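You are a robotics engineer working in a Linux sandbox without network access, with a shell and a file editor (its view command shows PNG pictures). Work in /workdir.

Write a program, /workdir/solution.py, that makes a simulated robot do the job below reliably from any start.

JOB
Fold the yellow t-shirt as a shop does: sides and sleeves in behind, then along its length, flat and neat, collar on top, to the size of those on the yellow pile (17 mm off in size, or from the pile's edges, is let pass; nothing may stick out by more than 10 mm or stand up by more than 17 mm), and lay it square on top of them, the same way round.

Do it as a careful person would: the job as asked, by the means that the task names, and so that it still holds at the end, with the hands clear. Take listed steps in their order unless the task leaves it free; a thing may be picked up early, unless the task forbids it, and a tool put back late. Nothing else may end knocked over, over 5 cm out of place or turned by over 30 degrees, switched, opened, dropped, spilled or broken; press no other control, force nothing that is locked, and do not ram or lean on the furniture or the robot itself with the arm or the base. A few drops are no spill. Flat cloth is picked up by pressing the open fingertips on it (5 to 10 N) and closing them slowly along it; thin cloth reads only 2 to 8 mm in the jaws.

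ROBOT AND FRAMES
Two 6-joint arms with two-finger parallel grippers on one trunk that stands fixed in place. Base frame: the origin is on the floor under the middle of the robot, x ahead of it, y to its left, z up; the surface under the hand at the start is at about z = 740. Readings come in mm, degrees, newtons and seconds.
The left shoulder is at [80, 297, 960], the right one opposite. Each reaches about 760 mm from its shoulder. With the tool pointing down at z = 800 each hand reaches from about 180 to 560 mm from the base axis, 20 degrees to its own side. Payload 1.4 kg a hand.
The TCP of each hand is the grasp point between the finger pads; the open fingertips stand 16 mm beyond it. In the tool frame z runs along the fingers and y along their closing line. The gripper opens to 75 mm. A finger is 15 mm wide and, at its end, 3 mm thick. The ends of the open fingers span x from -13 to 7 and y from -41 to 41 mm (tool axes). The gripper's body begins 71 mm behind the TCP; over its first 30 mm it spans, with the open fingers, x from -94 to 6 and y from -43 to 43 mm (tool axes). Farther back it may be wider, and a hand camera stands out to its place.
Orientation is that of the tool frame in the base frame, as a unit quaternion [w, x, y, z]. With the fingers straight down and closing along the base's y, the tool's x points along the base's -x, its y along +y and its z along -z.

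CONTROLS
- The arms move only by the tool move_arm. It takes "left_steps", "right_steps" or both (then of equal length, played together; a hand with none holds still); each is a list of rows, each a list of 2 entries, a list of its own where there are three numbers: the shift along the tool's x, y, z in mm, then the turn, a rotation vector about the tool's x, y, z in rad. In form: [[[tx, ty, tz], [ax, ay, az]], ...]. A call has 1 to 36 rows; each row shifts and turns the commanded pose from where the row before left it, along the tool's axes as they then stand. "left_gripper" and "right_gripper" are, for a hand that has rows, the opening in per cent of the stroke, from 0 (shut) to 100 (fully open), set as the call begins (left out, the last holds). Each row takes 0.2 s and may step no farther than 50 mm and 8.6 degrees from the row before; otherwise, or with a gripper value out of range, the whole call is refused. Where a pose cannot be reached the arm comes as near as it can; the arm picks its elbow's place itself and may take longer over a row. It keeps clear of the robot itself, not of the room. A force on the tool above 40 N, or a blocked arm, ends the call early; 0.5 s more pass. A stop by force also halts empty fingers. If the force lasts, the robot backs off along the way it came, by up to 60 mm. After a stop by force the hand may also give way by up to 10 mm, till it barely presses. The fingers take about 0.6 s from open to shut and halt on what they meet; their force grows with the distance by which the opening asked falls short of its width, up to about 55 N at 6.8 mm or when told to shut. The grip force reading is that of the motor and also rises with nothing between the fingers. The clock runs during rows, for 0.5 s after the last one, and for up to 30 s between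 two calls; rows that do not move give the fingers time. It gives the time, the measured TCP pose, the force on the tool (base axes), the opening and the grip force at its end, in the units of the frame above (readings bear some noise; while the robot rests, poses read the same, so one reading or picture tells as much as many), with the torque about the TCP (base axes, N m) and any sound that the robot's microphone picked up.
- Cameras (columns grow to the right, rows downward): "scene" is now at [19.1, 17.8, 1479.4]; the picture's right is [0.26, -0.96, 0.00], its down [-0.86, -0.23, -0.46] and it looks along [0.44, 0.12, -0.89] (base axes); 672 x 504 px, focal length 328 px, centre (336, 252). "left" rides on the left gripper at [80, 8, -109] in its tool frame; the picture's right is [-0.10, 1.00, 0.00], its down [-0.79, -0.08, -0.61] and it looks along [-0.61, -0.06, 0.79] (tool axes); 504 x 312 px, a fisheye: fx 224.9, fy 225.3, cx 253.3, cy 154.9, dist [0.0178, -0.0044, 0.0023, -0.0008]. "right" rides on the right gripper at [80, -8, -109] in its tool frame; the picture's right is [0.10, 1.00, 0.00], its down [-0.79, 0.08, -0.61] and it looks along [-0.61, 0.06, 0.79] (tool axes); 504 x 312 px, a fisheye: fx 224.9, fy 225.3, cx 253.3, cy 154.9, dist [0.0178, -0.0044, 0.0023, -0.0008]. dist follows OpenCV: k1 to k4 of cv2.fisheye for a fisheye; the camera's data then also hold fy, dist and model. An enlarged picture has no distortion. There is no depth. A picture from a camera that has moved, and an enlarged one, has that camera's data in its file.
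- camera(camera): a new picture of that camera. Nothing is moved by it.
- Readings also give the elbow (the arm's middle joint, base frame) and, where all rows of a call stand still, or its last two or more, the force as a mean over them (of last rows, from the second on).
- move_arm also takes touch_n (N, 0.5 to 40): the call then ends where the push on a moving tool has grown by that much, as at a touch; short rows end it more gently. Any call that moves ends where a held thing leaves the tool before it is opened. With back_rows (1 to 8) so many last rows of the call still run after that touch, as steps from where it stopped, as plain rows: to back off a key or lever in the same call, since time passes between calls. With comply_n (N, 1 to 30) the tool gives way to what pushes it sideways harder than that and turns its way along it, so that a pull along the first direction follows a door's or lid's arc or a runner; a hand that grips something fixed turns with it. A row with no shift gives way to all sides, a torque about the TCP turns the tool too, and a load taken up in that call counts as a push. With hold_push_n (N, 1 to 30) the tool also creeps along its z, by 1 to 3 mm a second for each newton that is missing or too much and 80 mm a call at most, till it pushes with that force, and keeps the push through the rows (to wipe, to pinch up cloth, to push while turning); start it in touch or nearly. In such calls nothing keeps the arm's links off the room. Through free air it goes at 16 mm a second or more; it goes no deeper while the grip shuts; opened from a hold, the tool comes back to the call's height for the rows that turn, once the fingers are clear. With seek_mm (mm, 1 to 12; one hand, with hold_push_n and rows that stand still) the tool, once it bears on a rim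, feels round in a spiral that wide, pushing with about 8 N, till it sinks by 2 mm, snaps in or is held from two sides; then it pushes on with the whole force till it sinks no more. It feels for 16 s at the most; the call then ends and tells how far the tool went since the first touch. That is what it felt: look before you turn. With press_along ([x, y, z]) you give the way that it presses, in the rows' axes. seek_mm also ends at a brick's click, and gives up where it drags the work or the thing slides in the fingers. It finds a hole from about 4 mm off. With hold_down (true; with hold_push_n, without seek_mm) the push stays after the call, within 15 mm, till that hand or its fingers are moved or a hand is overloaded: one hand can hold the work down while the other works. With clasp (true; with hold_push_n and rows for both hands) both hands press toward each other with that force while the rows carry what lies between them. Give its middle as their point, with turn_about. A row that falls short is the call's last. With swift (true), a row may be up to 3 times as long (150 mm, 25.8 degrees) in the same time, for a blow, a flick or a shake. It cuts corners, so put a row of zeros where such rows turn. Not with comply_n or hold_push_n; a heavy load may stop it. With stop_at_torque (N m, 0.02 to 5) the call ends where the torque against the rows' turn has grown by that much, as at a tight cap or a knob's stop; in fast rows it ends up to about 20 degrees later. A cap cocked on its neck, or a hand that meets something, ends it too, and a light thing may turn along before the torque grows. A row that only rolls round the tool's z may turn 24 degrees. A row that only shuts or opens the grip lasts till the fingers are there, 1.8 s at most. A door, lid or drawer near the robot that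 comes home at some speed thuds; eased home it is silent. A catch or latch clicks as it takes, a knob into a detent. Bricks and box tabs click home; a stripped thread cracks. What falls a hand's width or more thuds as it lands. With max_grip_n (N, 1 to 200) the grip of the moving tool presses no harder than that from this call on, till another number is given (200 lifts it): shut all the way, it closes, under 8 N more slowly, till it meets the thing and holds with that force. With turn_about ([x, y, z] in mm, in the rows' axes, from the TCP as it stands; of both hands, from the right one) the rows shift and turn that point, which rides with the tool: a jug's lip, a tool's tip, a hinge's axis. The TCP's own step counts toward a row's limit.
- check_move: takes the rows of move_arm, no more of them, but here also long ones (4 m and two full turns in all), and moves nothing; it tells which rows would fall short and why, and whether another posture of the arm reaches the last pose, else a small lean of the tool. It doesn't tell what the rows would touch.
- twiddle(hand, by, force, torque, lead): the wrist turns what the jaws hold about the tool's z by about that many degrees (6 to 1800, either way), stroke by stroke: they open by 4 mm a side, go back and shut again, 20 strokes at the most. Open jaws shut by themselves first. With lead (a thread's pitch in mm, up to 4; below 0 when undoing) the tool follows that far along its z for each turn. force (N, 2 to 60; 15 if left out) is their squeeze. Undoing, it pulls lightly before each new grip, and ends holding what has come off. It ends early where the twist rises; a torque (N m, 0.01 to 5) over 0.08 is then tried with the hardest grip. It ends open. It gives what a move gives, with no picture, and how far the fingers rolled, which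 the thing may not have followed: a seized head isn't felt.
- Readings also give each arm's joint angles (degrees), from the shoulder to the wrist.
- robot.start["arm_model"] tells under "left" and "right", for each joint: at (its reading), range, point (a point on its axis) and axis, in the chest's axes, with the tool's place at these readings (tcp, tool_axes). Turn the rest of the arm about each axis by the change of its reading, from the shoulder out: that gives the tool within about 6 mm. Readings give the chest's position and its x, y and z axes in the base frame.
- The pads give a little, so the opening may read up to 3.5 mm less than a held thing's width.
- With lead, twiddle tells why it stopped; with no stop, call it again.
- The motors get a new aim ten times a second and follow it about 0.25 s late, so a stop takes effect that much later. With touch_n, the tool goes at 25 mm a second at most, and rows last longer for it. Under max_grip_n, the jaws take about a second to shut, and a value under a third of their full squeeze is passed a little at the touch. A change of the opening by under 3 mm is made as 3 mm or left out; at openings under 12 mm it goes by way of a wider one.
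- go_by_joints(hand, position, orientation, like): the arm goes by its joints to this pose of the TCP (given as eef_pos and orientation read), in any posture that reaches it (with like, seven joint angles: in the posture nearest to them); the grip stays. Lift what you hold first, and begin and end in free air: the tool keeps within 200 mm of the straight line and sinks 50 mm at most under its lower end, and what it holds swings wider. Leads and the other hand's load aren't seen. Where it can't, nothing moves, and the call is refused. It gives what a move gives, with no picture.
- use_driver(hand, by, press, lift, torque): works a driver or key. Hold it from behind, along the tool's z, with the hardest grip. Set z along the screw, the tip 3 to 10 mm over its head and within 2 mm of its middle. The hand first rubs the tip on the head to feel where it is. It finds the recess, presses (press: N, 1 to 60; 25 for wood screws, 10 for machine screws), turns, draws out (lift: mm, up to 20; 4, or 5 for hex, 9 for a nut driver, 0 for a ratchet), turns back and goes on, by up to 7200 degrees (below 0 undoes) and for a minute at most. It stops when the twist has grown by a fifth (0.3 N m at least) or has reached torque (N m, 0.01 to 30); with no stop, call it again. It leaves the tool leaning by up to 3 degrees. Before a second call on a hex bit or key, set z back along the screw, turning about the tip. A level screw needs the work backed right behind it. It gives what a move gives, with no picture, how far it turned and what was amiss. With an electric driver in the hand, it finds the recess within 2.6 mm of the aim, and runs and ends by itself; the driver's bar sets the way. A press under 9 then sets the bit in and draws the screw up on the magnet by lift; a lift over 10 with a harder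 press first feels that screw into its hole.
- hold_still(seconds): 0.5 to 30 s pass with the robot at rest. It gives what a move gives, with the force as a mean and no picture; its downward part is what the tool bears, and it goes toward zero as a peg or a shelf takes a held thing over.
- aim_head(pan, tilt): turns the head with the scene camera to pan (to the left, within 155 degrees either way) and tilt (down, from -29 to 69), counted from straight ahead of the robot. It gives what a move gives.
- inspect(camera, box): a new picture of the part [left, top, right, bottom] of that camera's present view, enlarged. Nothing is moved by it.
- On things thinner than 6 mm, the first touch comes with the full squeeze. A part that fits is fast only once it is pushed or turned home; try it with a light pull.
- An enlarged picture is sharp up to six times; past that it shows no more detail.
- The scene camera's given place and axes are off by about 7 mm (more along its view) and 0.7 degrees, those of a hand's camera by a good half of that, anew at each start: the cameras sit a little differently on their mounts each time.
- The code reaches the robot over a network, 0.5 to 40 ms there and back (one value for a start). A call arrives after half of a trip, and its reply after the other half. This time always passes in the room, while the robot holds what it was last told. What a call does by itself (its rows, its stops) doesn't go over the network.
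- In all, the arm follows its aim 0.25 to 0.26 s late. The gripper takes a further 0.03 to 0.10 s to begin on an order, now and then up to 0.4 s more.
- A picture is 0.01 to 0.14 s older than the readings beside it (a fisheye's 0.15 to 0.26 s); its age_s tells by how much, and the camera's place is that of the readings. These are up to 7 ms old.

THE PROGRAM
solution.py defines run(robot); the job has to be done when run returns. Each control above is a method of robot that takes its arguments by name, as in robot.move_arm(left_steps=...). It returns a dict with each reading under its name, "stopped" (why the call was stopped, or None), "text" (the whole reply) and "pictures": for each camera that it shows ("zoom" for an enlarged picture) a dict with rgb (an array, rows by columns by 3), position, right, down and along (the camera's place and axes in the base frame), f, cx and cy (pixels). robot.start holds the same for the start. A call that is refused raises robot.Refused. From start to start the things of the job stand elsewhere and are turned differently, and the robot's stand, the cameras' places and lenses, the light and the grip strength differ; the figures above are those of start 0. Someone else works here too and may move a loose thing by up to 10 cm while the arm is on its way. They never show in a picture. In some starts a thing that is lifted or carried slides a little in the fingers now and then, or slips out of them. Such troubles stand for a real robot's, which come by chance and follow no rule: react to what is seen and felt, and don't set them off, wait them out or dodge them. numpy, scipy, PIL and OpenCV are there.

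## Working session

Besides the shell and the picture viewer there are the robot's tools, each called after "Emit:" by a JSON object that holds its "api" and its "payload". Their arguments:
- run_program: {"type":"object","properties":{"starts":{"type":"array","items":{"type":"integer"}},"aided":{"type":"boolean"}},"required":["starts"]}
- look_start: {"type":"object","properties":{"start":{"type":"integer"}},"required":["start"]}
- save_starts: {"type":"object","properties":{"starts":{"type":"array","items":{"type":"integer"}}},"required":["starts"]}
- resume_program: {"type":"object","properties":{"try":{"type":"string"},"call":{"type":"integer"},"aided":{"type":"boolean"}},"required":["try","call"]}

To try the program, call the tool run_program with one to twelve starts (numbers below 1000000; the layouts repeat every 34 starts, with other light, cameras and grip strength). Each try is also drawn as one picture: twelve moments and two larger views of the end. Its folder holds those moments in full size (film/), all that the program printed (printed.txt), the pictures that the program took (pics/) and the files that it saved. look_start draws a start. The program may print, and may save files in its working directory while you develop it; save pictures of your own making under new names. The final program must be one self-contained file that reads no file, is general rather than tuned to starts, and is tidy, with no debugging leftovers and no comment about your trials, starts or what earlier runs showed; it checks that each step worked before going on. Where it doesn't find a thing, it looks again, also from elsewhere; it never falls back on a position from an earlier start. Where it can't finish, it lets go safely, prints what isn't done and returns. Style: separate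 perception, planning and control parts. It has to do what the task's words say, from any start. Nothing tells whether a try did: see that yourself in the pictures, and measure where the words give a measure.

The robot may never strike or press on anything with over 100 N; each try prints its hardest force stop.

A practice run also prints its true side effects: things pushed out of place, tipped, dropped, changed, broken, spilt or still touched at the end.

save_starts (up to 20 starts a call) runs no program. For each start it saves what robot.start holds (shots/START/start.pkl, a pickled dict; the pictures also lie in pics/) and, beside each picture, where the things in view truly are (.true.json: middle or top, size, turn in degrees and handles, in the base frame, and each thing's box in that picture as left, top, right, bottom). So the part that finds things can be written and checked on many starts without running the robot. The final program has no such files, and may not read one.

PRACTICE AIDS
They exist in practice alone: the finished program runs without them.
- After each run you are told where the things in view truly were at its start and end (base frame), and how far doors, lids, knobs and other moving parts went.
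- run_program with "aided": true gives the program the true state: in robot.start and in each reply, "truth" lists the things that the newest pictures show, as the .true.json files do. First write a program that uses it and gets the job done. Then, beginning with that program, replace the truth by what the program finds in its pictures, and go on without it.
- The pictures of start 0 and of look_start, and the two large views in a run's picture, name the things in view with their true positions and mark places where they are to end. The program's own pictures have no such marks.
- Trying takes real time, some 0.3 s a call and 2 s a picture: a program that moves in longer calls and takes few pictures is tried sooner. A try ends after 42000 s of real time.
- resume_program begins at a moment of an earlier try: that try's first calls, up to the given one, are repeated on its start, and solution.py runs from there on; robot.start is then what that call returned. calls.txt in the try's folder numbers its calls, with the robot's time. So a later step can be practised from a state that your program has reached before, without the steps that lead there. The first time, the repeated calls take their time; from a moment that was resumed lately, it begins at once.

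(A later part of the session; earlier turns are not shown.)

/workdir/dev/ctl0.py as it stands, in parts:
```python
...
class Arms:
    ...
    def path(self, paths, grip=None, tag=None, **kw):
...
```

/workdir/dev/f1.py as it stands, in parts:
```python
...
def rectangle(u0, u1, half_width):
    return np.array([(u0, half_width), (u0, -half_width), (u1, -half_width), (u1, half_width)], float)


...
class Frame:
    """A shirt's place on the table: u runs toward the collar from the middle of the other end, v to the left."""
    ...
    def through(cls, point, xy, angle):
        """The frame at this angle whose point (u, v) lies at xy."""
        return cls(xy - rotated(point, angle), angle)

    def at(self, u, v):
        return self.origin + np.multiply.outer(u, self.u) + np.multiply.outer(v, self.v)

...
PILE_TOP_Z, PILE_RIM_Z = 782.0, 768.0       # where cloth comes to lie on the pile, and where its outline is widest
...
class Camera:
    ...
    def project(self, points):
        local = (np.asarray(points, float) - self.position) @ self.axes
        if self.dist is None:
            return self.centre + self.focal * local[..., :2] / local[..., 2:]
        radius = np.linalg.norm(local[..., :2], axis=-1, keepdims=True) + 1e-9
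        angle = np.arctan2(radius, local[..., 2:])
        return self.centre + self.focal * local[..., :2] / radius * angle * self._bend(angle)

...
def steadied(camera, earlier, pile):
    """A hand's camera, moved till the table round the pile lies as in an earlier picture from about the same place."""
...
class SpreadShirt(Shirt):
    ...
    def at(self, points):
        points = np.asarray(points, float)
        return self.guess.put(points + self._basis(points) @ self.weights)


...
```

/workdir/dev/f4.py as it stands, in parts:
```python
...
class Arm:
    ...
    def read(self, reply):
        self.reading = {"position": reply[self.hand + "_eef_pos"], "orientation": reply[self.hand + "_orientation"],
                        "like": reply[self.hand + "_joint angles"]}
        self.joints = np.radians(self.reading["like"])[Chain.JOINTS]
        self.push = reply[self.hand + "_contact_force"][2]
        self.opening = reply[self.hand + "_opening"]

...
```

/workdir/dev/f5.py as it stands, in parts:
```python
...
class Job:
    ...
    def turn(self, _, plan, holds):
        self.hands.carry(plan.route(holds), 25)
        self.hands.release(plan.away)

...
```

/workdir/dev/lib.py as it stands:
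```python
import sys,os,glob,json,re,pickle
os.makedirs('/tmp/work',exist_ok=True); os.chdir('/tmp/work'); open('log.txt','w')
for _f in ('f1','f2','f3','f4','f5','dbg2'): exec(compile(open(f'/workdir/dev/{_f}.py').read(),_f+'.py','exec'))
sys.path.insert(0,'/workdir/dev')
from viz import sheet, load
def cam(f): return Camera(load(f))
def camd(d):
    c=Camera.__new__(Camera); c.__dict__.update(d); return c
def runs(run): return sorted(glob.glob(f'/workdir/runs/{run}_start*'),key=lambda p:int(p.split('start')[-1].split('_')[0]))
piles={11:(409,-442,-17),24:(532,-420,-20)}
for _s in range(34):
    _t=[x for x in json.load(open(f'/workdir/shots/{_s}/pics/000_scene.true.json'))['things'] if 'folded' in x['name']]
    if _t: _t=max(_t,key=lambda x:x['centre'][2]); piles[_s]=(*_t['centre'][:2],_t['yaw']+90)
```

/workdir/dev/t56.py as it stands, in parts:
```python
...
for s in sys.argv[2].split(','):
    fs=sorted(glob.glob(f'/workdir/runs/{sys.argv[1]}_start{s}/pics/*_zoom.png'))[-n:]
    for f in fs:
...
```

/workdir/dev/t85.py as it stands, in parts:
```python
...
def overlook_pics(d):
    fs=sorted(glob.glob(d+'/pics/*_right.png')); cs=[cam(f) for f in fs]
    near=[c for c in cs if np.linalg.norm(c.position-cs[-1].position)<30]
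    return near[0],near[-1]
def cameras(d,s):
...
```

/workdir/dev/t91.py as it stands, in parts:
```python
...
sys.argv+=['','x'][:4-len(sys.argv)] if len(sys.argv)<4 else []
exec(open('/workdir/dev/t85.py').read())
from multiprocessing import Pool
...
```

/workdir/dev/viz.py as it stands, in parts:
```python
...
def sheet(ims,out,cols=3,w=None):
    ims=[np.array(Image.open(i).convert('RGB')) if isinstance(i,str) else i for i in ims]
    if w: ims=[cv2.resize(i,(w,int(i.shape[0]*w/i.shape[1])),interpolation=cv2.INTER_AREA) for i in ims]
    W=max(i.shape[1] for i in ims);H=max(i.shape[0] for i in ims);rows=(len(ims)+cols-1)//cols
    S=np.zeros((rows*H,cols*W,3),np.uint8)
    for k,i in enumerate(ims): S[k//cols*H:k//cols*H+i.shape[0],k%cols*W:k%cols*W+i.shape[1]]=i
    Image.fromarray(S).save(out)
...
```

Emit:
{"api": "run_program", "payload": {"starts": [2653,2656,2659,2662,2665,2668,2671,2672,2674,2677,2680,2683], "aided": false}}

```text
start 2653: the program ran to its end; ended at 289 s after 206 calls; force stops 0; side effects: none; picture: runs/039_start2653/film.png
truly, at the start (base frame, mm): yellow t-shirt middle [441.0, 38.0, 742.0], its own corners (two of the hem, then the upper outer ends) [[182.0, 157.0, 742.0], [246.0, -170.0, 742.0], [602.0, -187.0, 743.0], [505.0, 308.0, 743.0]], the middle of its top edge [640.0, 77.0, 742.0], 100% lying open; folded yellow t-shirt middle [373.0, -417.0, 771.0], turned -89.0 degrees; folded yellow t-shirt middle [383.0, -413.0, 750.0], turned -91.0 degrees
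truly, at the end (base frame, mm): yellow t-shirt middle [360.0, -419.0, 793.0], its own corners (two of the hem, then the upper outer ends) [[439.0, -392.0, 791.0], [424.0, -459.0, 792.0], [404.0, -366.0, 799.0], [367.0, -419.0, 786.0]], the middle of its top edge [475.0, -434.0, 783.0], 29% lying open; folded yellow t-shirt middle [373.0, -417.0, 771.0], turned -89.0 degrees; folded yellow t-shirt middle [383.0, -413.0, 750.0], turned -92.0 degrees

start 2656: the program ran to its end; ended at 260 s after 190 calls; force stops 0; side effects: none; picture: runs/039_start2656/film.png
truly, at the start (base frame, mm): yellow t-shirt middle [451.0, 66.0, 742.0], its own corners (two of the hem, then the upper outer ends) [[201.0, 204.0, 742.0], [241.0, -127.0, 742.0], [595.0, -171.0, 743.0], [535.0, 330.0, 743.0]], the middle of its top edge [652.0, 90.0, 742.0], 100% lying open; folded yellow t-shirt middle [422.0, -376.0, 771.0], turned -74.0 degrees; folded yellow t-shirt middle [432.0, -364.0, 750.0], turned -77.0 degrees
truly, at the end (base frame, mm): yellow t-shirt middle [407.0, -367.0, 792.0], its own corners (two of the hem, then the upper outer ends) [[466.0, -312.0, 789.0], [471.0, -392.0, 788.0], [456.0, -302.0, 803.0], [383.0, -300.0, 792.0]], the middle of its top edge [531.0, -330.0, 781.0], 30% lying open; folded yellow t-shirt middle [422.0, -376.0, 771.0], turned -74.0 degrees

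start 2659: the program ran to its end; ended at 294 s after 221 calls; force stops 0; side effects: none; picture: runs/039_start2659/film.png
truly, at the start (base frame, mm): yellow t-shirt middle [435.0, -7.0, 742.0], its own corners (two of the hem, then the upper outer ends) [[192.0, 143.0, 742.0], [216.0, -190.0, 742.0], [568.0, -250.0, 743.0], [531.0, 253.0, 743.0]], the middle of its top edge [637.0, 8.0, 742.0], 100% lying open; folded yellow t-shirt middle [309.0, -401.0, 771.0], turned -117.0 degrees; folded yellow t-shirt middle [317.0, -397.0, 750.0], turned -120.0 degrees
truly, at the end (base frame, mm): yellow t-shirt middle [299.0, -392.0, 792.0], its own corners (two of the hem, then the upper outer ends) [[389.0, -383.0, 790.0], [331.0, -449.0, 790.0], [360.0, -362.0, 800.0], [337.0, -334.0, 792.0]], the middle of its top edge [400.0, -456.0, 783.0], 29% lying open; folded yellow t-shirt middle [309.0, -401.0, 771.0], turned -117.0 degrees; folded yellow t-shirt middle [317.0, -397.0, 750.0], turned -120.0 degrees

start 2662: the program ran to its end; ended at 229 s after 167 calls; force stops 0; side effects: none; picture: runs/039_start2662/film.png
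truly, at the start (base frame, mm): yellow t-shirt middle [444.0, 75.0, 742.0], its own corners (two of the hem, then the upper outer ends) [[222.0, 253.0, 742.0], [204.0, -79.0, 742.0], [545.0, -183.0, 743.0], [572.0, 321.0, 743.0]], the middle of its top edge [647.0, 64.0, 742.0], 100% lying open; folded yellow t-shirt middle [317.0, -292.0, 771.0], turned -60.0 degrees; folded yellow t-shirt middle [323.0, -287.0, 750.0], turned -63.0 degrees
truly, at the end (base frame, mm): yellow t-shirt middle [301.0, -294.0, 792.0], its own corners (two of the hem, then the upper outer ends) [[358.0, -198.0, 793.0], [384.0, -283.0, 789.0], [304.0, -230.0, 804.0], [261.0, -239.0, 790.0]], the middle of its top edge [400.0, -245.0, 783.0], 28% lying open; folded yellow t-shirt middle [317.0, -297.0, 771.0], turned -63.0 degrees; folded yellow t-shirt middle [323.0, -287.0, 750.0], turned -63.0 degrees

start 2665: the program ran to its end; ended at 267 s after 188 calls; force stops 0; side effects: none; picture: runs/039_start2665/film.png
truly, at the start (base frame, mm): yellow t-shirt middle [472.0, 158.0, 742.0], its own corners (two of the hem, then the upper outer ends) [[190.0, 202.0, 742.0], [340.0, -95.0, 742.0], [688.0, -15.0, 743.0], [459.0, 435.0, 743.0]], the middle of its top edge [652.0, 250.0, 742.0], 100% lying open; folded yellow t-shirt middle [319.0, -362.0, 771.0], turned -92.0 degrees; folded yellow t-shirt middle [329.0, -361.0, 750.0], turned -95.0 degrees
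truly, at the end (base frame, mm): yellow t-shirt middle [307.0, -355.0, 792.0], its own corners (two of the hem, then the upper outer ends) [[387.0, -308.0, 790.0], [382.0, -407.0, 788.0], [343.0, -297.0, 797.0], [329.0, -359.0, 791.0]], the middle of its top edge [429.0, -373.0, 783.0], 30% lying open; folded yellow t-shirt middle [319.0, -362.0, 771.0], turned -92.0 degrees; folded yellow t-shirt middle [329.0, -361.0, 750.0], turned -94.0 degrees

start 2668: the program ran to its end; ended at 308 s after 218 calls; force stops 0; side effects: none; picture: runs/039_start2668/film.png
truly, at the start (base frame, mm): yellow t-shirt middle [495.0, -30.0, 742.0], its own corners (two of the hem, then the upper outer ends) [[218.0, 41.0, 742.0], [340.0, -269.0, 742.0], [694.0, -223.0, 743.0], [509.0, 247.0, 743.0]], the middle of its top edge [684.0, 44.0, 742.0], 100% lying open; folded yellow t-shirt middle [478.0, -476.0, 771.0], turned -76.0 degrees; folded yellow t-shirt middle [488.0, -463.0, 750.0], turned -78.0 degrees
truly, at the end (base frame, mm): yellow t-shirt middle [478.0, -472.0, 792.0], its own corners (two of the hem, then the upper outer ends) [[537.0, -389.0, 790.0], [560.0, -482.0, 793.0], [501.0, -413.0, 798.0], [477.0, -437.0, 788.0]], the middle of its top edge [586.0, -444.0, 782.0], 29% lying open

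start 2671: the program ran to its end; ended at 280 s after 201 calls; force stops 0; side effects: none; picture: runs/039_start2671/film.png
truly, at the start (base frame, mm): yellow t-shirt middle [492.0, -28.0, 742.0], its own corners (two of the hem, then the upper outer ends) [[279.0, 162.0, 742.0], [245.0, -169.0, 742.0], [580.0, -290.0, 743.0], [632.0, 212.0, 743.0]], the middle of its top edge [694.0, -48.0, 742.0], 100% lying open; folded yellow t-shirt middle [380.0, -452.0, 771.0], turned -118.0 degrees; folded yellow t-shirt middle [388.0, -448.0, 750.0], turned -121.0 degrees
truly, at the end (base frame, mm): yellow t-shirt middle [375.0, -441.0, 793.0], its own corners (two of the hem, then the upper outer ends) [[492.0, -454.0, 787.0], [423.0, -502.0, 787.0], [442.0, -426.0, 804.0], [385.0, -370.0, 793.0]], the middle of its top edge [470.0, -500.0, 784.0], 28% lying open; folded yellow t-shirt middle [380.0, -452.0, 771.0], turned -118.0 degrees; folded yellow t-shirt middle [388.0, -448.0, 750.0], turned -121.0 degrees

start 2672: the program ran to its end; ended at 386 s after 273 calls; force stops 0; side effects: none; picture: runs/039_start2672/film.png
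truly, at the start (base frame, mm): yellow t-shirt middle [522.0, 41.0, 742.0], its own corners (two of the hem, then the upper outer ends) [[256.0, 145.0, 742.0], [339.0, -178.0, 742.0], [695.0, -176.0, 743.0], [571.0, 313.0, 743.0]], the middle of its top edge [719.0, 91.0, 742.0], 100% lying open; folded yellow t-shirt middle [526.0, -349.0, 771.0], turned -106.0 degrees; folded yellow t-shirt middle [536.0, -349.0, 750.0], turned -109.0 degrees
truly, at the end (base frame, mm): yellow t-shirt middle [517.0, -362.0, 792.0], its own corners (two of the hem, then the upper outer ends) [[611.0, -290.0, 788.0], [591.0, -423.0, 789.0], [565.0, -339.0, 806.0], [538.0, -298.0, 791.0]], the middle of its top edge [614.0, -414.0, 785.0], 28% lying open

start 2674: the program ran to its end; ended at 273 s after 196 calls; force stops 0; side effects: none; picture: runs/039_start2674/film.png
truly, at the start (base frame, mm): yellow t-shirt middle [527.0, 98.0, 742.0], its own corners (two of the hem, then the upper outer ends) [[245.0, 144.0, 742.0], [393.0, -154.0, 742.0], [741.0, -77.0, 743.0], [517.0, 375.0, 743.0]], the middle of its top edge [708.0, 188.0, 742.0], 100% lying open; folded yellow t-shirt middle [328.0, -383.0, 771.0], turned -87.0 degrees; folded yellow t-shirt middle [339.0, -377.0, 750.0], turned -90.0 degrees
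truly, at the end (base frame, mm): yellow t-shirt middle [317.0, -376.0, 793.0], its own corners (two of the hem, then the upper outer ends) [[410.0, -346.0, 792.0], [406.0, -406.0, 790.0], [356.0, -337.0, 805.0], [312.0, -311.0, 791.0]], the middle of its top edge [425.0, -379.0, 788.0], 27% lying open; folded yellow t-shirt middle [328.0, -383.0, 771.0], turned -87.0 degrees; folded yellow t-shirt middle [339.0, -377.0, 750.0], turned -90.0 degrees

start 2677: the program ran to its end; ended at 312 s after 226 calls; force stops 0; side effects: none; picture: runs/039_start2677/film.png
truly, at the start (base frame, mm): yellow t-shirt middle [446.0, -9.0, 742.0], its own corners (two of the hem, then the upper outer ends) [[224.0, 169.0, 742.0], [206.0, -163.0, 742.0], [547.0, -267.0, 743.0], [574.0, 237.0, 743.0]], the middle of its top edge [649.0, -20.0, 742.0], 100% lying open; folded yellow t-shirt middle [354.0, -352.0, 771.0], turned -104.0 degrees; folded yellow t-shirt middle [364.0, -353.0, 750.0], turned -106.0 degrees
truly, at the end (base frame, mm): yellow t-shirt middle [346.0, -347.0, 792.0], its own corners (two of the hem, then the upper outer ends) [[446.0, -294.0, 793.0], [407.0, -381.0, 788.0], [400.0, -330.0, 787.0], [349.0, -342.0, 786.0]], the middle of its top edge [460.0, -375.0, 783.0], 31% lying open; folded yellow t-shirt middle [354.0, -352.0, 771.0], turned -104.0 degrees; folded yellow t-shirt middle [364.0, -353.0, 750.0], turned -106.0 degrees
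Not done: the shirt is folded and on the pile, but not square on it (an edge lies 18 mm off).

start 2680: the program ran to its end; ended at 265 s after 195 calls; force stops 0; side effects: none; picture: runs/039_start2680/film.png
truly, at the start (base frame, mm): yellow t-shirt middle [469.0, -29.0, 742.0], its own corners (two of the hem, then the upper outer ends) [[192.0, 40.0, 742.0], [316.0, -269.0, 742.0], [668.0, -220.0, 743.0], [482.0, 248.0, 743.0]], the middle of its top edge [657.0, 47.0, 742.0], 100% lying open; folded yellow t-shirt middle [313.0, -513.0, 771.0], turned -84.0 degrees; folded yellow t-shirt middle [325.0, -504.0, 750.0], turned -86.0 degrees
truly, at the end (base frame, mm): yellow t-shirt middle [305.0, -504.0, 792.0], its own corners (two of the hem, then the upper outer ends) [[384.0, -450.0, 790.0], [374.0, -521.0, 788.0], [357.0, -457.0, 804.0], [312.0, -458.0, 791.0]], the middle of its top edge [418.0, -493.0, 783.0], 29% lying open; folded yellow t-shirt middle [313.0, -513.0, 771.0], turned -84.0 degrees; folded yellow t-shirt middle [325.0, -504.0, 750.0], turned -86.0 degrees

start 2683: the program ran to its end; ended at 262 s after 188 calls; force stops 0; side effects: none; picture: runs/039_start2683/film.png
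truly, at the start (base frame, mm): yellow t-shirt middle [469.0, 13.0, 742.0], its own corners (two of the hem, then the upper outer ends) [[221.0, 153.0, 742.0], [257.0, -178.0, 742.0], [611.0, -226.0, 743.0], [555.0, 276.0, 743.0]], the middle of its top edge [671.0, 35.0, 742.0], 100% lying open; folded yellow t-shirt middle [364.0, -473.0, 771.0], turned -64.0 degrees; folded yellow t-shirt middle [371.0, -467.0, 750.0], turned -67.0 degrees
truly, at the end (base frame, mm): yellow t-shirt middle [348.0, -470.0, 793.0], its own corners (two of the hem, then the upper outer ends) [[415.0, -400.0, 791.0], [430.0, -452.0, 789.0], [366.0, -403.0, 802.0], [309.0, -443.0, 791.0]], the middle of its top edge [449.0, -426.0, 784.0], 28% lying open; folded yellow t-shirt middle [364.0, -473.0, 771.0], turned -64.0 degrees; folded yellow t-shirt middle [371.0, -467.0, 750.0], turned -67.0 degrees
```

```bash
cd /workdir/dev; cat > truth039.py <<'E'
# start: (shirt middle, neck, top slab (x,y,turn))
END={2653:((360,-419,793),(475,-434,783),(373,-417,-89)),2656:((407,-367,792),(531,-330,781),(422,-376,-74)),
2659:((299,-392,792),(400,-456,783),(309,-401,-117)),2662:((301,-294,792),(400,-245,783),(317,-297,-63)),
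2665:((307,-355,792),(429,-373,783),(319,-362,-92)),2668:((478,-472,792),(586,-444,782),(478,-476,-76)),
2671:((375,-441,793),(470,-500,784),(380,-452,-118)),2672:((517,-362,792),(614,-414,785),(526,-349,-106)),
2674:((317,-376,793),(425,-379,788),(328,-383,-87)),2677:((346,-347,792),(460,-375,783),(354,-352,-104)),
2680:((305,-504,792),(418,-493,783),(313,-513,-84)),2683:((348,-470,793),(449,-426,784),(364,-473,-64))}
E
python3 t85.py 039; cp /tmp/a.png /tmp/b.png; for d in ../runs/039_start*; do echo $d; cat $d/printed.txt; done; python3 t91.py 039
```

```text
2653 fold -114 collar 107 right -101 left 103 size 221 x 203 | extremes -115 114 -104 104 | true middle [-13.  -2.] neck [102. -19.]
2656 fold -117 collar 118 right -86 left 104 size 235 x 190 | extremes -118 123 -92 105 | true middle [-12.  13.] neck [117.  14.]
2659 fold -119 collar 115 right -92 left 101 size 234 x 192 | extremes -122 116 -95 105 | true middle [-13.   3.] neck [106.  -8.]
2662 fold -118 collar 109 right -92 left 96 size 227 x 189 | extremes -119 113 -97 99 | true middle [-13.  10.] neck [98.  9.]
2665 fold -114 collar 112 right -96 left 107 size 226 x 203 | extremes -117 120 -99 108 | true middle [-12.   7.] neck [110.  -7.]
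2668 fold -117 collar 119 right -98 left 98 size 237 x 196 | extremes -119 129 -100 105 | true middle [1. 4.] neck [113.   5.]
2671 fold -115 collar 123 right -92 left 99 size 238 x 192 | extremes -116 127 -100 105 | true middle [-10.   7.] neck [102.  -0.]
2672 fold -117 collar 121 right -108 left 89 size 239 x 197 | extremes -119 125 -115 91 | true middle [ -5. -15.] neck [103. -38.]
2674 fold -115 collar 109 right -92 left 101 size 224 x 193 | extremes -115 116 -97 102 | true middle [-11.   8.] neck [97. -1.]
2677 fold -113 collar 114 right -106 left 114 size 228 x 220 | extremes -115 121 -106 116 | true middle [-9.  3.] neck [108.   3.]
2680 fold -115 collar 112 right -89 left 101 size 226 x 190 | extremes -119 116 -95 103 | true middle [-7. 10.] neck [107.   9.]
2683 fold -117 collar 105 right -90 left 107 size 222 x 197 | extremes -119 110 -92 108 | true middle [-13.  10.] neck [97.  5.]
../runs/039_start2653
../runs/039_start2656
../runs/039_start2659
../runs/039_start2662
../runs/039_start2665
../runs/039_start2668
../runs/039_start2671
../runs/039_start2672
../runs/039_start2674
../runs/039_start2677
Not done: the shirt is folded and on the pile, but not square on it (an edge lies 18 mm off).
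../runs/039_start2680
../runs/039_start2683
2653 packet 217 x 189
    188 off [-1. 14.] -4.8 misfit [ 7. 22.] | beyond fold/collar/right/left [  6.  -3. -11.  24.] NUDGE side -1 at 70 -> [-2.  0.] 0.5
    200 off [-2. -1.] -0.3 misfit [2. 1.] | beyond fold/collar/right/left [ 1. -6.  8. 12.]
    236 off [-2.  1.] -3.2 misfit [6. 5.] | beyond fold/collar/right/left [ 2. -6.  7. 11.]
2656 packet 238 x 190
    180 off [ 4. 10.] -0.9 misfit [ 6. 12.] | beyond fold/collar/right/left [  3.   9. -11.  13.]
    216 off [ 2. 11.] 0.5 misfit [ 3. 12.] | beyond fold/collar/right/left [  4.   4. -11.  12.]
2659 packet 236 x 186
    191 off [-9. 15.] -4.9 misfit [15. 22.] | beyond fold/collar/right/left [ 15.  -8. -11.  23.] NUDGE side -1 at 90 -> [-10.  -9.] -0.1
    204 off [-11.  -3.] 4.5 misfit [16. 10.] | beyond fold/collar/right/left [15. -7. 12. -2.] NUDGE side -1 at 170 -> [-10. -11.] 0.3
    216 off [-1.  8.] 0.1 misfit [1. 8.] | beyond fold/collar/right/left [ 5. -1. -3. 12.]
    252 off [-1.  7.] 1.1 misfit [2. 8.] | beyond fold/collar/right/left [ 7.  0. -3. 11.]
2662 packet 227 x 194
    156 off [-4.  2.] -1.6 misfit [6. 5.] | beyond fold/collar/right/left [ 6. -4. -4.  5.]
    192 off [-5.  2.] -1.7 misfit [7. 5.] | beyond fold/collar/right/left [ 5. -4. -4.  5.]
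2665 packet 231 x 195
    180 off [3. 4.] -2.5 misfit [6. 7.] | beyond fold/collar/right/left [ 1.  4.  0. 12.]
    216 off [0. 4.] -3.3 misfit [4. 9.] | beyond fold/collar/right/left [ 3. -1.  1. 15.]
2668 packet 227 x 195
    198 off [4. 8.] -3.6 misfit [ 9. 13.] | beyond fold/collar/right/left [ 6. 11. -5. 12.]
    210 off [6. 3.] 2.0 misfit [8. 6.] | beyond fold/collar/right/left [ 6. 11.  4.  7.]
    248 off [4. 2.] -0.1 misfit [4. 2.] | beyond fold/collar/right/left [ 6.  7.  4. 11.]
2671 packet 244 x 189
    182 off [7. 7.] -0.7 misfit [8. 8.] | beyond fold/collar/right/left [ 1. 15. -3. 12.]
    194 off [6. 6.] -2.3 misfit [ 9. 10.] | beyond fold/collar/right/left [ 2. 13. -6. 10.]
    230 off [4. 7.] -3.1 misfit [ 8. 12.] | beyond fold/collar/right/left [ 2. 10. -6. 11.]
2672 packet 216 x 188
    179 off [ -3. -34.] 17.0 misfit [24. 60.] | beyond fold/collar/right/left [ 7.  5. 40. -6.] NUDGE side 1 at 50 -> [-8. -5.] 0.3
    192 off [-17.  18.] -13.2 misfit [34. 38.] | beyond fold/collar/right/left [26.  6. -4. 35.] NUDGE side -1 at 70 -> [-21. -16.] -0.4
    203 off [-32. -27.] 14.0 misfit [50. 48.] | beyond fold/collar/right/left [ 23. -22.  33.  -6.] NUDGE side 1 at 170 -> [-1. 27.] 14.0
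    214 off [-1. -1.] 8.2 misfit [11. 14.] | beyond fold/collar/right/left [ 8.  7. 13. -5.] NUDGE side 1 at 50 -> [-2. 13.] 0.4
    225 off [  3. -25.] -1.9 misfit [ 5. 28.] | beyond fold/collar/right/left [ 8. 18. 26. -4.] NUDGE side 1 at 120 -> [3. 1.] -0.1
    260 off [  1. -25.] -1.3 misfit [ 3. 27.] | beyond fold/collar/right/left [ 9. 15. 26. -2.] NUDGE side 1 at 120 -> [2. 1.] 0.6
    271 off [  3. -13.] -3.4 misfit [ 7. 18.] | beyond fold/collar/right/left [ 7. 12. 15. -3.] NUDGE side 1 at 140 -> [3. 1.] 0.1
    308 off [-2. -7.] 1.1 misfit [3. 9.] | beyond fold/collar/right/left [ 9.  4. 19. -3.] NUDGE side 1 at 90 -> [-2. -1.] -0.1
2674 packet 228 x 186
    188 off [-0.  2.] -4.1 misfit [5. 8.] | beyond fold/collar/right/left [ 1. -2.  1.  8.]
    224 off [-1.  2.] -3.3 misfit [5. 7.] | beyond fold/collar/right/left [ 2. -5.  1.  8.]
2677 packet 231 x 200
    176 off [-0. -6.] -0.9 misfit [1. 8.] | beyond fold/collar/right/left [ 3.  1. 17.  9.]
    212 off [-4. -8.] -1.3 misfit [ 6. 10.] | beyond fold/collar/right/left [ 5. -3. 21. 10.] NUDGE side 1 at 160 -> [1. 1.] -0.1
    223 off [2. 6.] 5.7 misfit [10. 14.] | beyond fold/collar/right/left [ 1.  2. 12. 19.] NUDGE side -1 at 170 -> [ 3. -2.] 1.6
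    258 off [3. 7.] 5.8 misfit [10. 16.] | beyond fold/collar/right/left [-0.  3. 12. 23.] NUDGE side -1 at 170 -> [ 4. -3.] 0.7
2680 packet 231 x 185
    186 off [2. 4.] -3.1 misfit [6. 9.] | beyond fold/collar/right/left [ 4.  4. -1. 10.]
    222 off [-1.  3.] -4.4 misfit [6. 9.] | beyond fold/collar/right/left [ 6. -1. -4.  8.]
2683 packet 223 x 190
    179 off [-4.  6.] -3.8 misfit [ 9. 12.] | beyond fold/collar/right/left [ 1. -6. -4. 13.]
    215 off [-4.  7.] -3.6 misfit [ 9. 12.] | beyond fold/collar/right/left [ 0. -9. -4. 14.]
```

View /tmp/b.png

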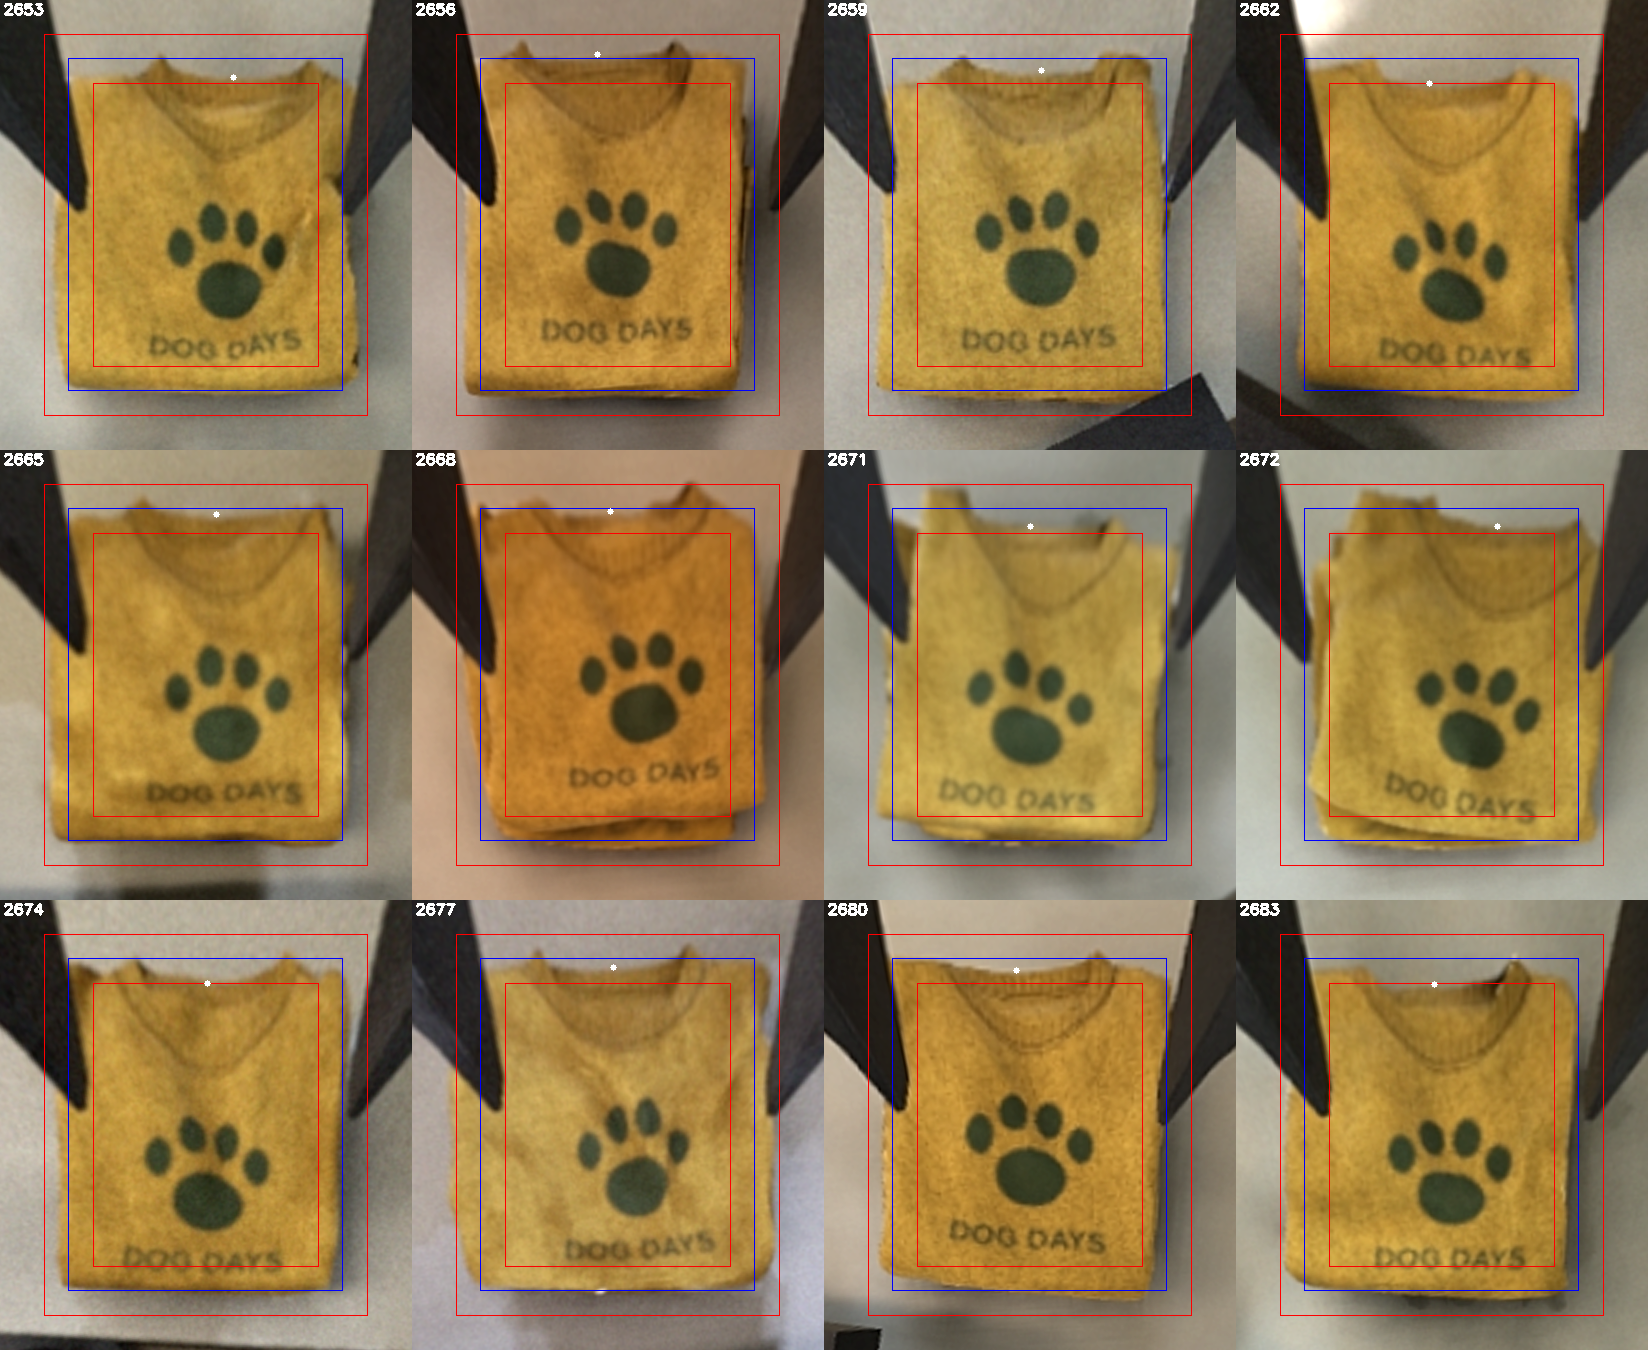

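```bash
cd /workdir/dev; cat t87.py; cat > t92.py <<'E'
# every overlook picture of a start, from above
import sys
start=sys.argv[2]; sys.argv=sys.argv[:2]+['','x']
exec(open('/workdir/dev/t85.py').read())
ims=[]; k=1.15
for s in map(int,start.split(',')):
  d=f'/workdir/runs/{sys.argv[1]}_start{s}'; P,b,last=cameras(d,s); raw0,_=overlook_pics(d); turn=b.axes@raw0.axes.T; pile=Frame.through((113,0),P.origin,P.angle)
  for f in sorted(glob.glob(d+'/pics/*_right.png')):
    c=cam(f)
    if np.linalg.norm(c.position-raw0.position)>30: continue
    l=copy.copy(c); l.axes=turn@c.axes; l.position=b.position+turn@(c.position-raw0.position); c=steadied(l,b,pile)
    U,V=np.meshgrid(np.arange(165,-165,-1/k),np.arange(160,-160,-1/k),indexing='ij'); Z=np.interp(U,(40,100),(PILE_TOP_Z+14,PILE_TOP_Z+5))
    im=cv2.remap(c.rgb,c.project(np.dstack([P.at(U,V),Z])).astype(np.float32),None,cv2.INTER_CUBIC); im=np.clip(im*(200/np.percentile(im.max(2),97)),0,255).astype(np.uint8)
    pt=lambda u,v:(int((160-v)*k),int((165-u)*k))
    cv2.rectangle(im,pt(114.5,94.5),pt(-114.5,-94.5),(0,0,255),1); cv2.putText(im,f'{s} {os.path.basename(f)[:3]}',(3,14),0,.5,(255,255,255),2); ims.append(im)
sheet(ims,'/tmp/c.png',5)
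E
python3 t92.py 039 2672,2677; python3 t88.py 039
```

```text
import sys,glob,numpy as np,cv2
from viz import sheet
from PIL import Image
# t87.py START first last : zoom pictures by index
d=glob.glob(f'/workdir/runs/0??_start{sys.argv[1]}')[0]; fs=sorted(glob.glob(d+'/pics/*_zoom.png'))[int(sys.argv[2]):int(sys.argv[3])]; ims=[]
for f in fs:
    im=np.array(Image.open(f).convert('RGB')); im=cv2.resize(im,(560,420),interpolation=cv2.INTER_AREA); im=np.clip(im*1.3,0,255).astype(np.uint8); cv2.putText(im,f[-12:-9],(5,16),0,.5,(255,255,255),2); ims.append(im)
sheet(ims,'/tmp/a.png',3)
2653 104 calls to follow 13 strip 426 x 173 hem (array([ 2.5, -1.2]), 0.8) [0.81/0.83/0.83/0.83] packet 228 x 184 shift [29.  15.5] -3.6 collar at 257
2656 096 calls to follow 13 strip 425 x 176 hem (array([  0.6, -11.8]), 1.7) [0.8/0.84/0.84/0.84] packet 242 x 182 shift [17.9  1.1] -0.7 collar at 260
2659 099 calls to follow 13 strip 434 x 181 hem (array([  6.7, -13.6]), -0.0) [0.89/0.89/0.89/0.89] packet 244 x 184 shift [31.9 -4.3] 2.2 collar at 275
2662 097 calls to follow 10 strip 438 x 186 hem (array([ -2.4, -34.2]), 2.4) [0.81/0.86/0.87/0.87] packet 226 x 194 shift [17.1 19.8] -7.0 collar at 243
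2665 090 calls to follow 19 strip 437 x 183 hem (array([ 10.3, -30. ]), 3.1) [0.82/0.84/0.86/0.86] packet 235 x 193 shift [21.7 11.6] -5.2 collar at 257
2668 106 calls to follow 12 strip 440 x 179 hem (array([-0.1, -7.5]), 0.5) [0.85/0.85/0.85/0.85] packet 230 x 180 shift [21.3 -0.2] 1.3 collar at 251
2671 093 calls to follow 13 strip 446 x 175 hem (array([ 9.9, -7.2]), -3.0) [0.72/0.78/0.82/0.85] packet 243 x 181 shift [17.9  8.7] 0.0 collar at 260
2672 095 calls to follow 11 strip 430 x 172 hem (array([-5.3,  1.6]), -0.7) [0.87/0.89/0.9/0.9] packet 215 x 173 shift [37.8 -2.6] 4.4 collar at 253
2674 098 calls to follow 14 strip 448 x 180 hem (array([  9.3, -39.2]), 2.7) [0.84/0.9/0.9/0.9] packet 225 x 180 shift [18.5 19.8] -6.8 collar at 244
2677 088 calls to follow 13 strip 433 x 180 hem (array([ 4.2, -5.6]), 0.9) [0.69/0.74/0.77/0.88] packet 224 x 190 shift [26.5  4.3] 0.4 collar at 251
2680 101 calls to follow 14 strip 444 x 179 hem (array([  4.6, -11.4]), -1.1) [0.71/0.76/0.79/0.83] packet 235 x 177 shift [27.3  4.4] -0.3 collar at 262
2683 096 calls to follow 12 strip 441 x 177 hem (array([  1.3, -14.5]), 0.6) [0.82/0.83/0.86/0.87] packet 230 x 188 shift [20.9 11.1] -0.5 collar at 251
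```

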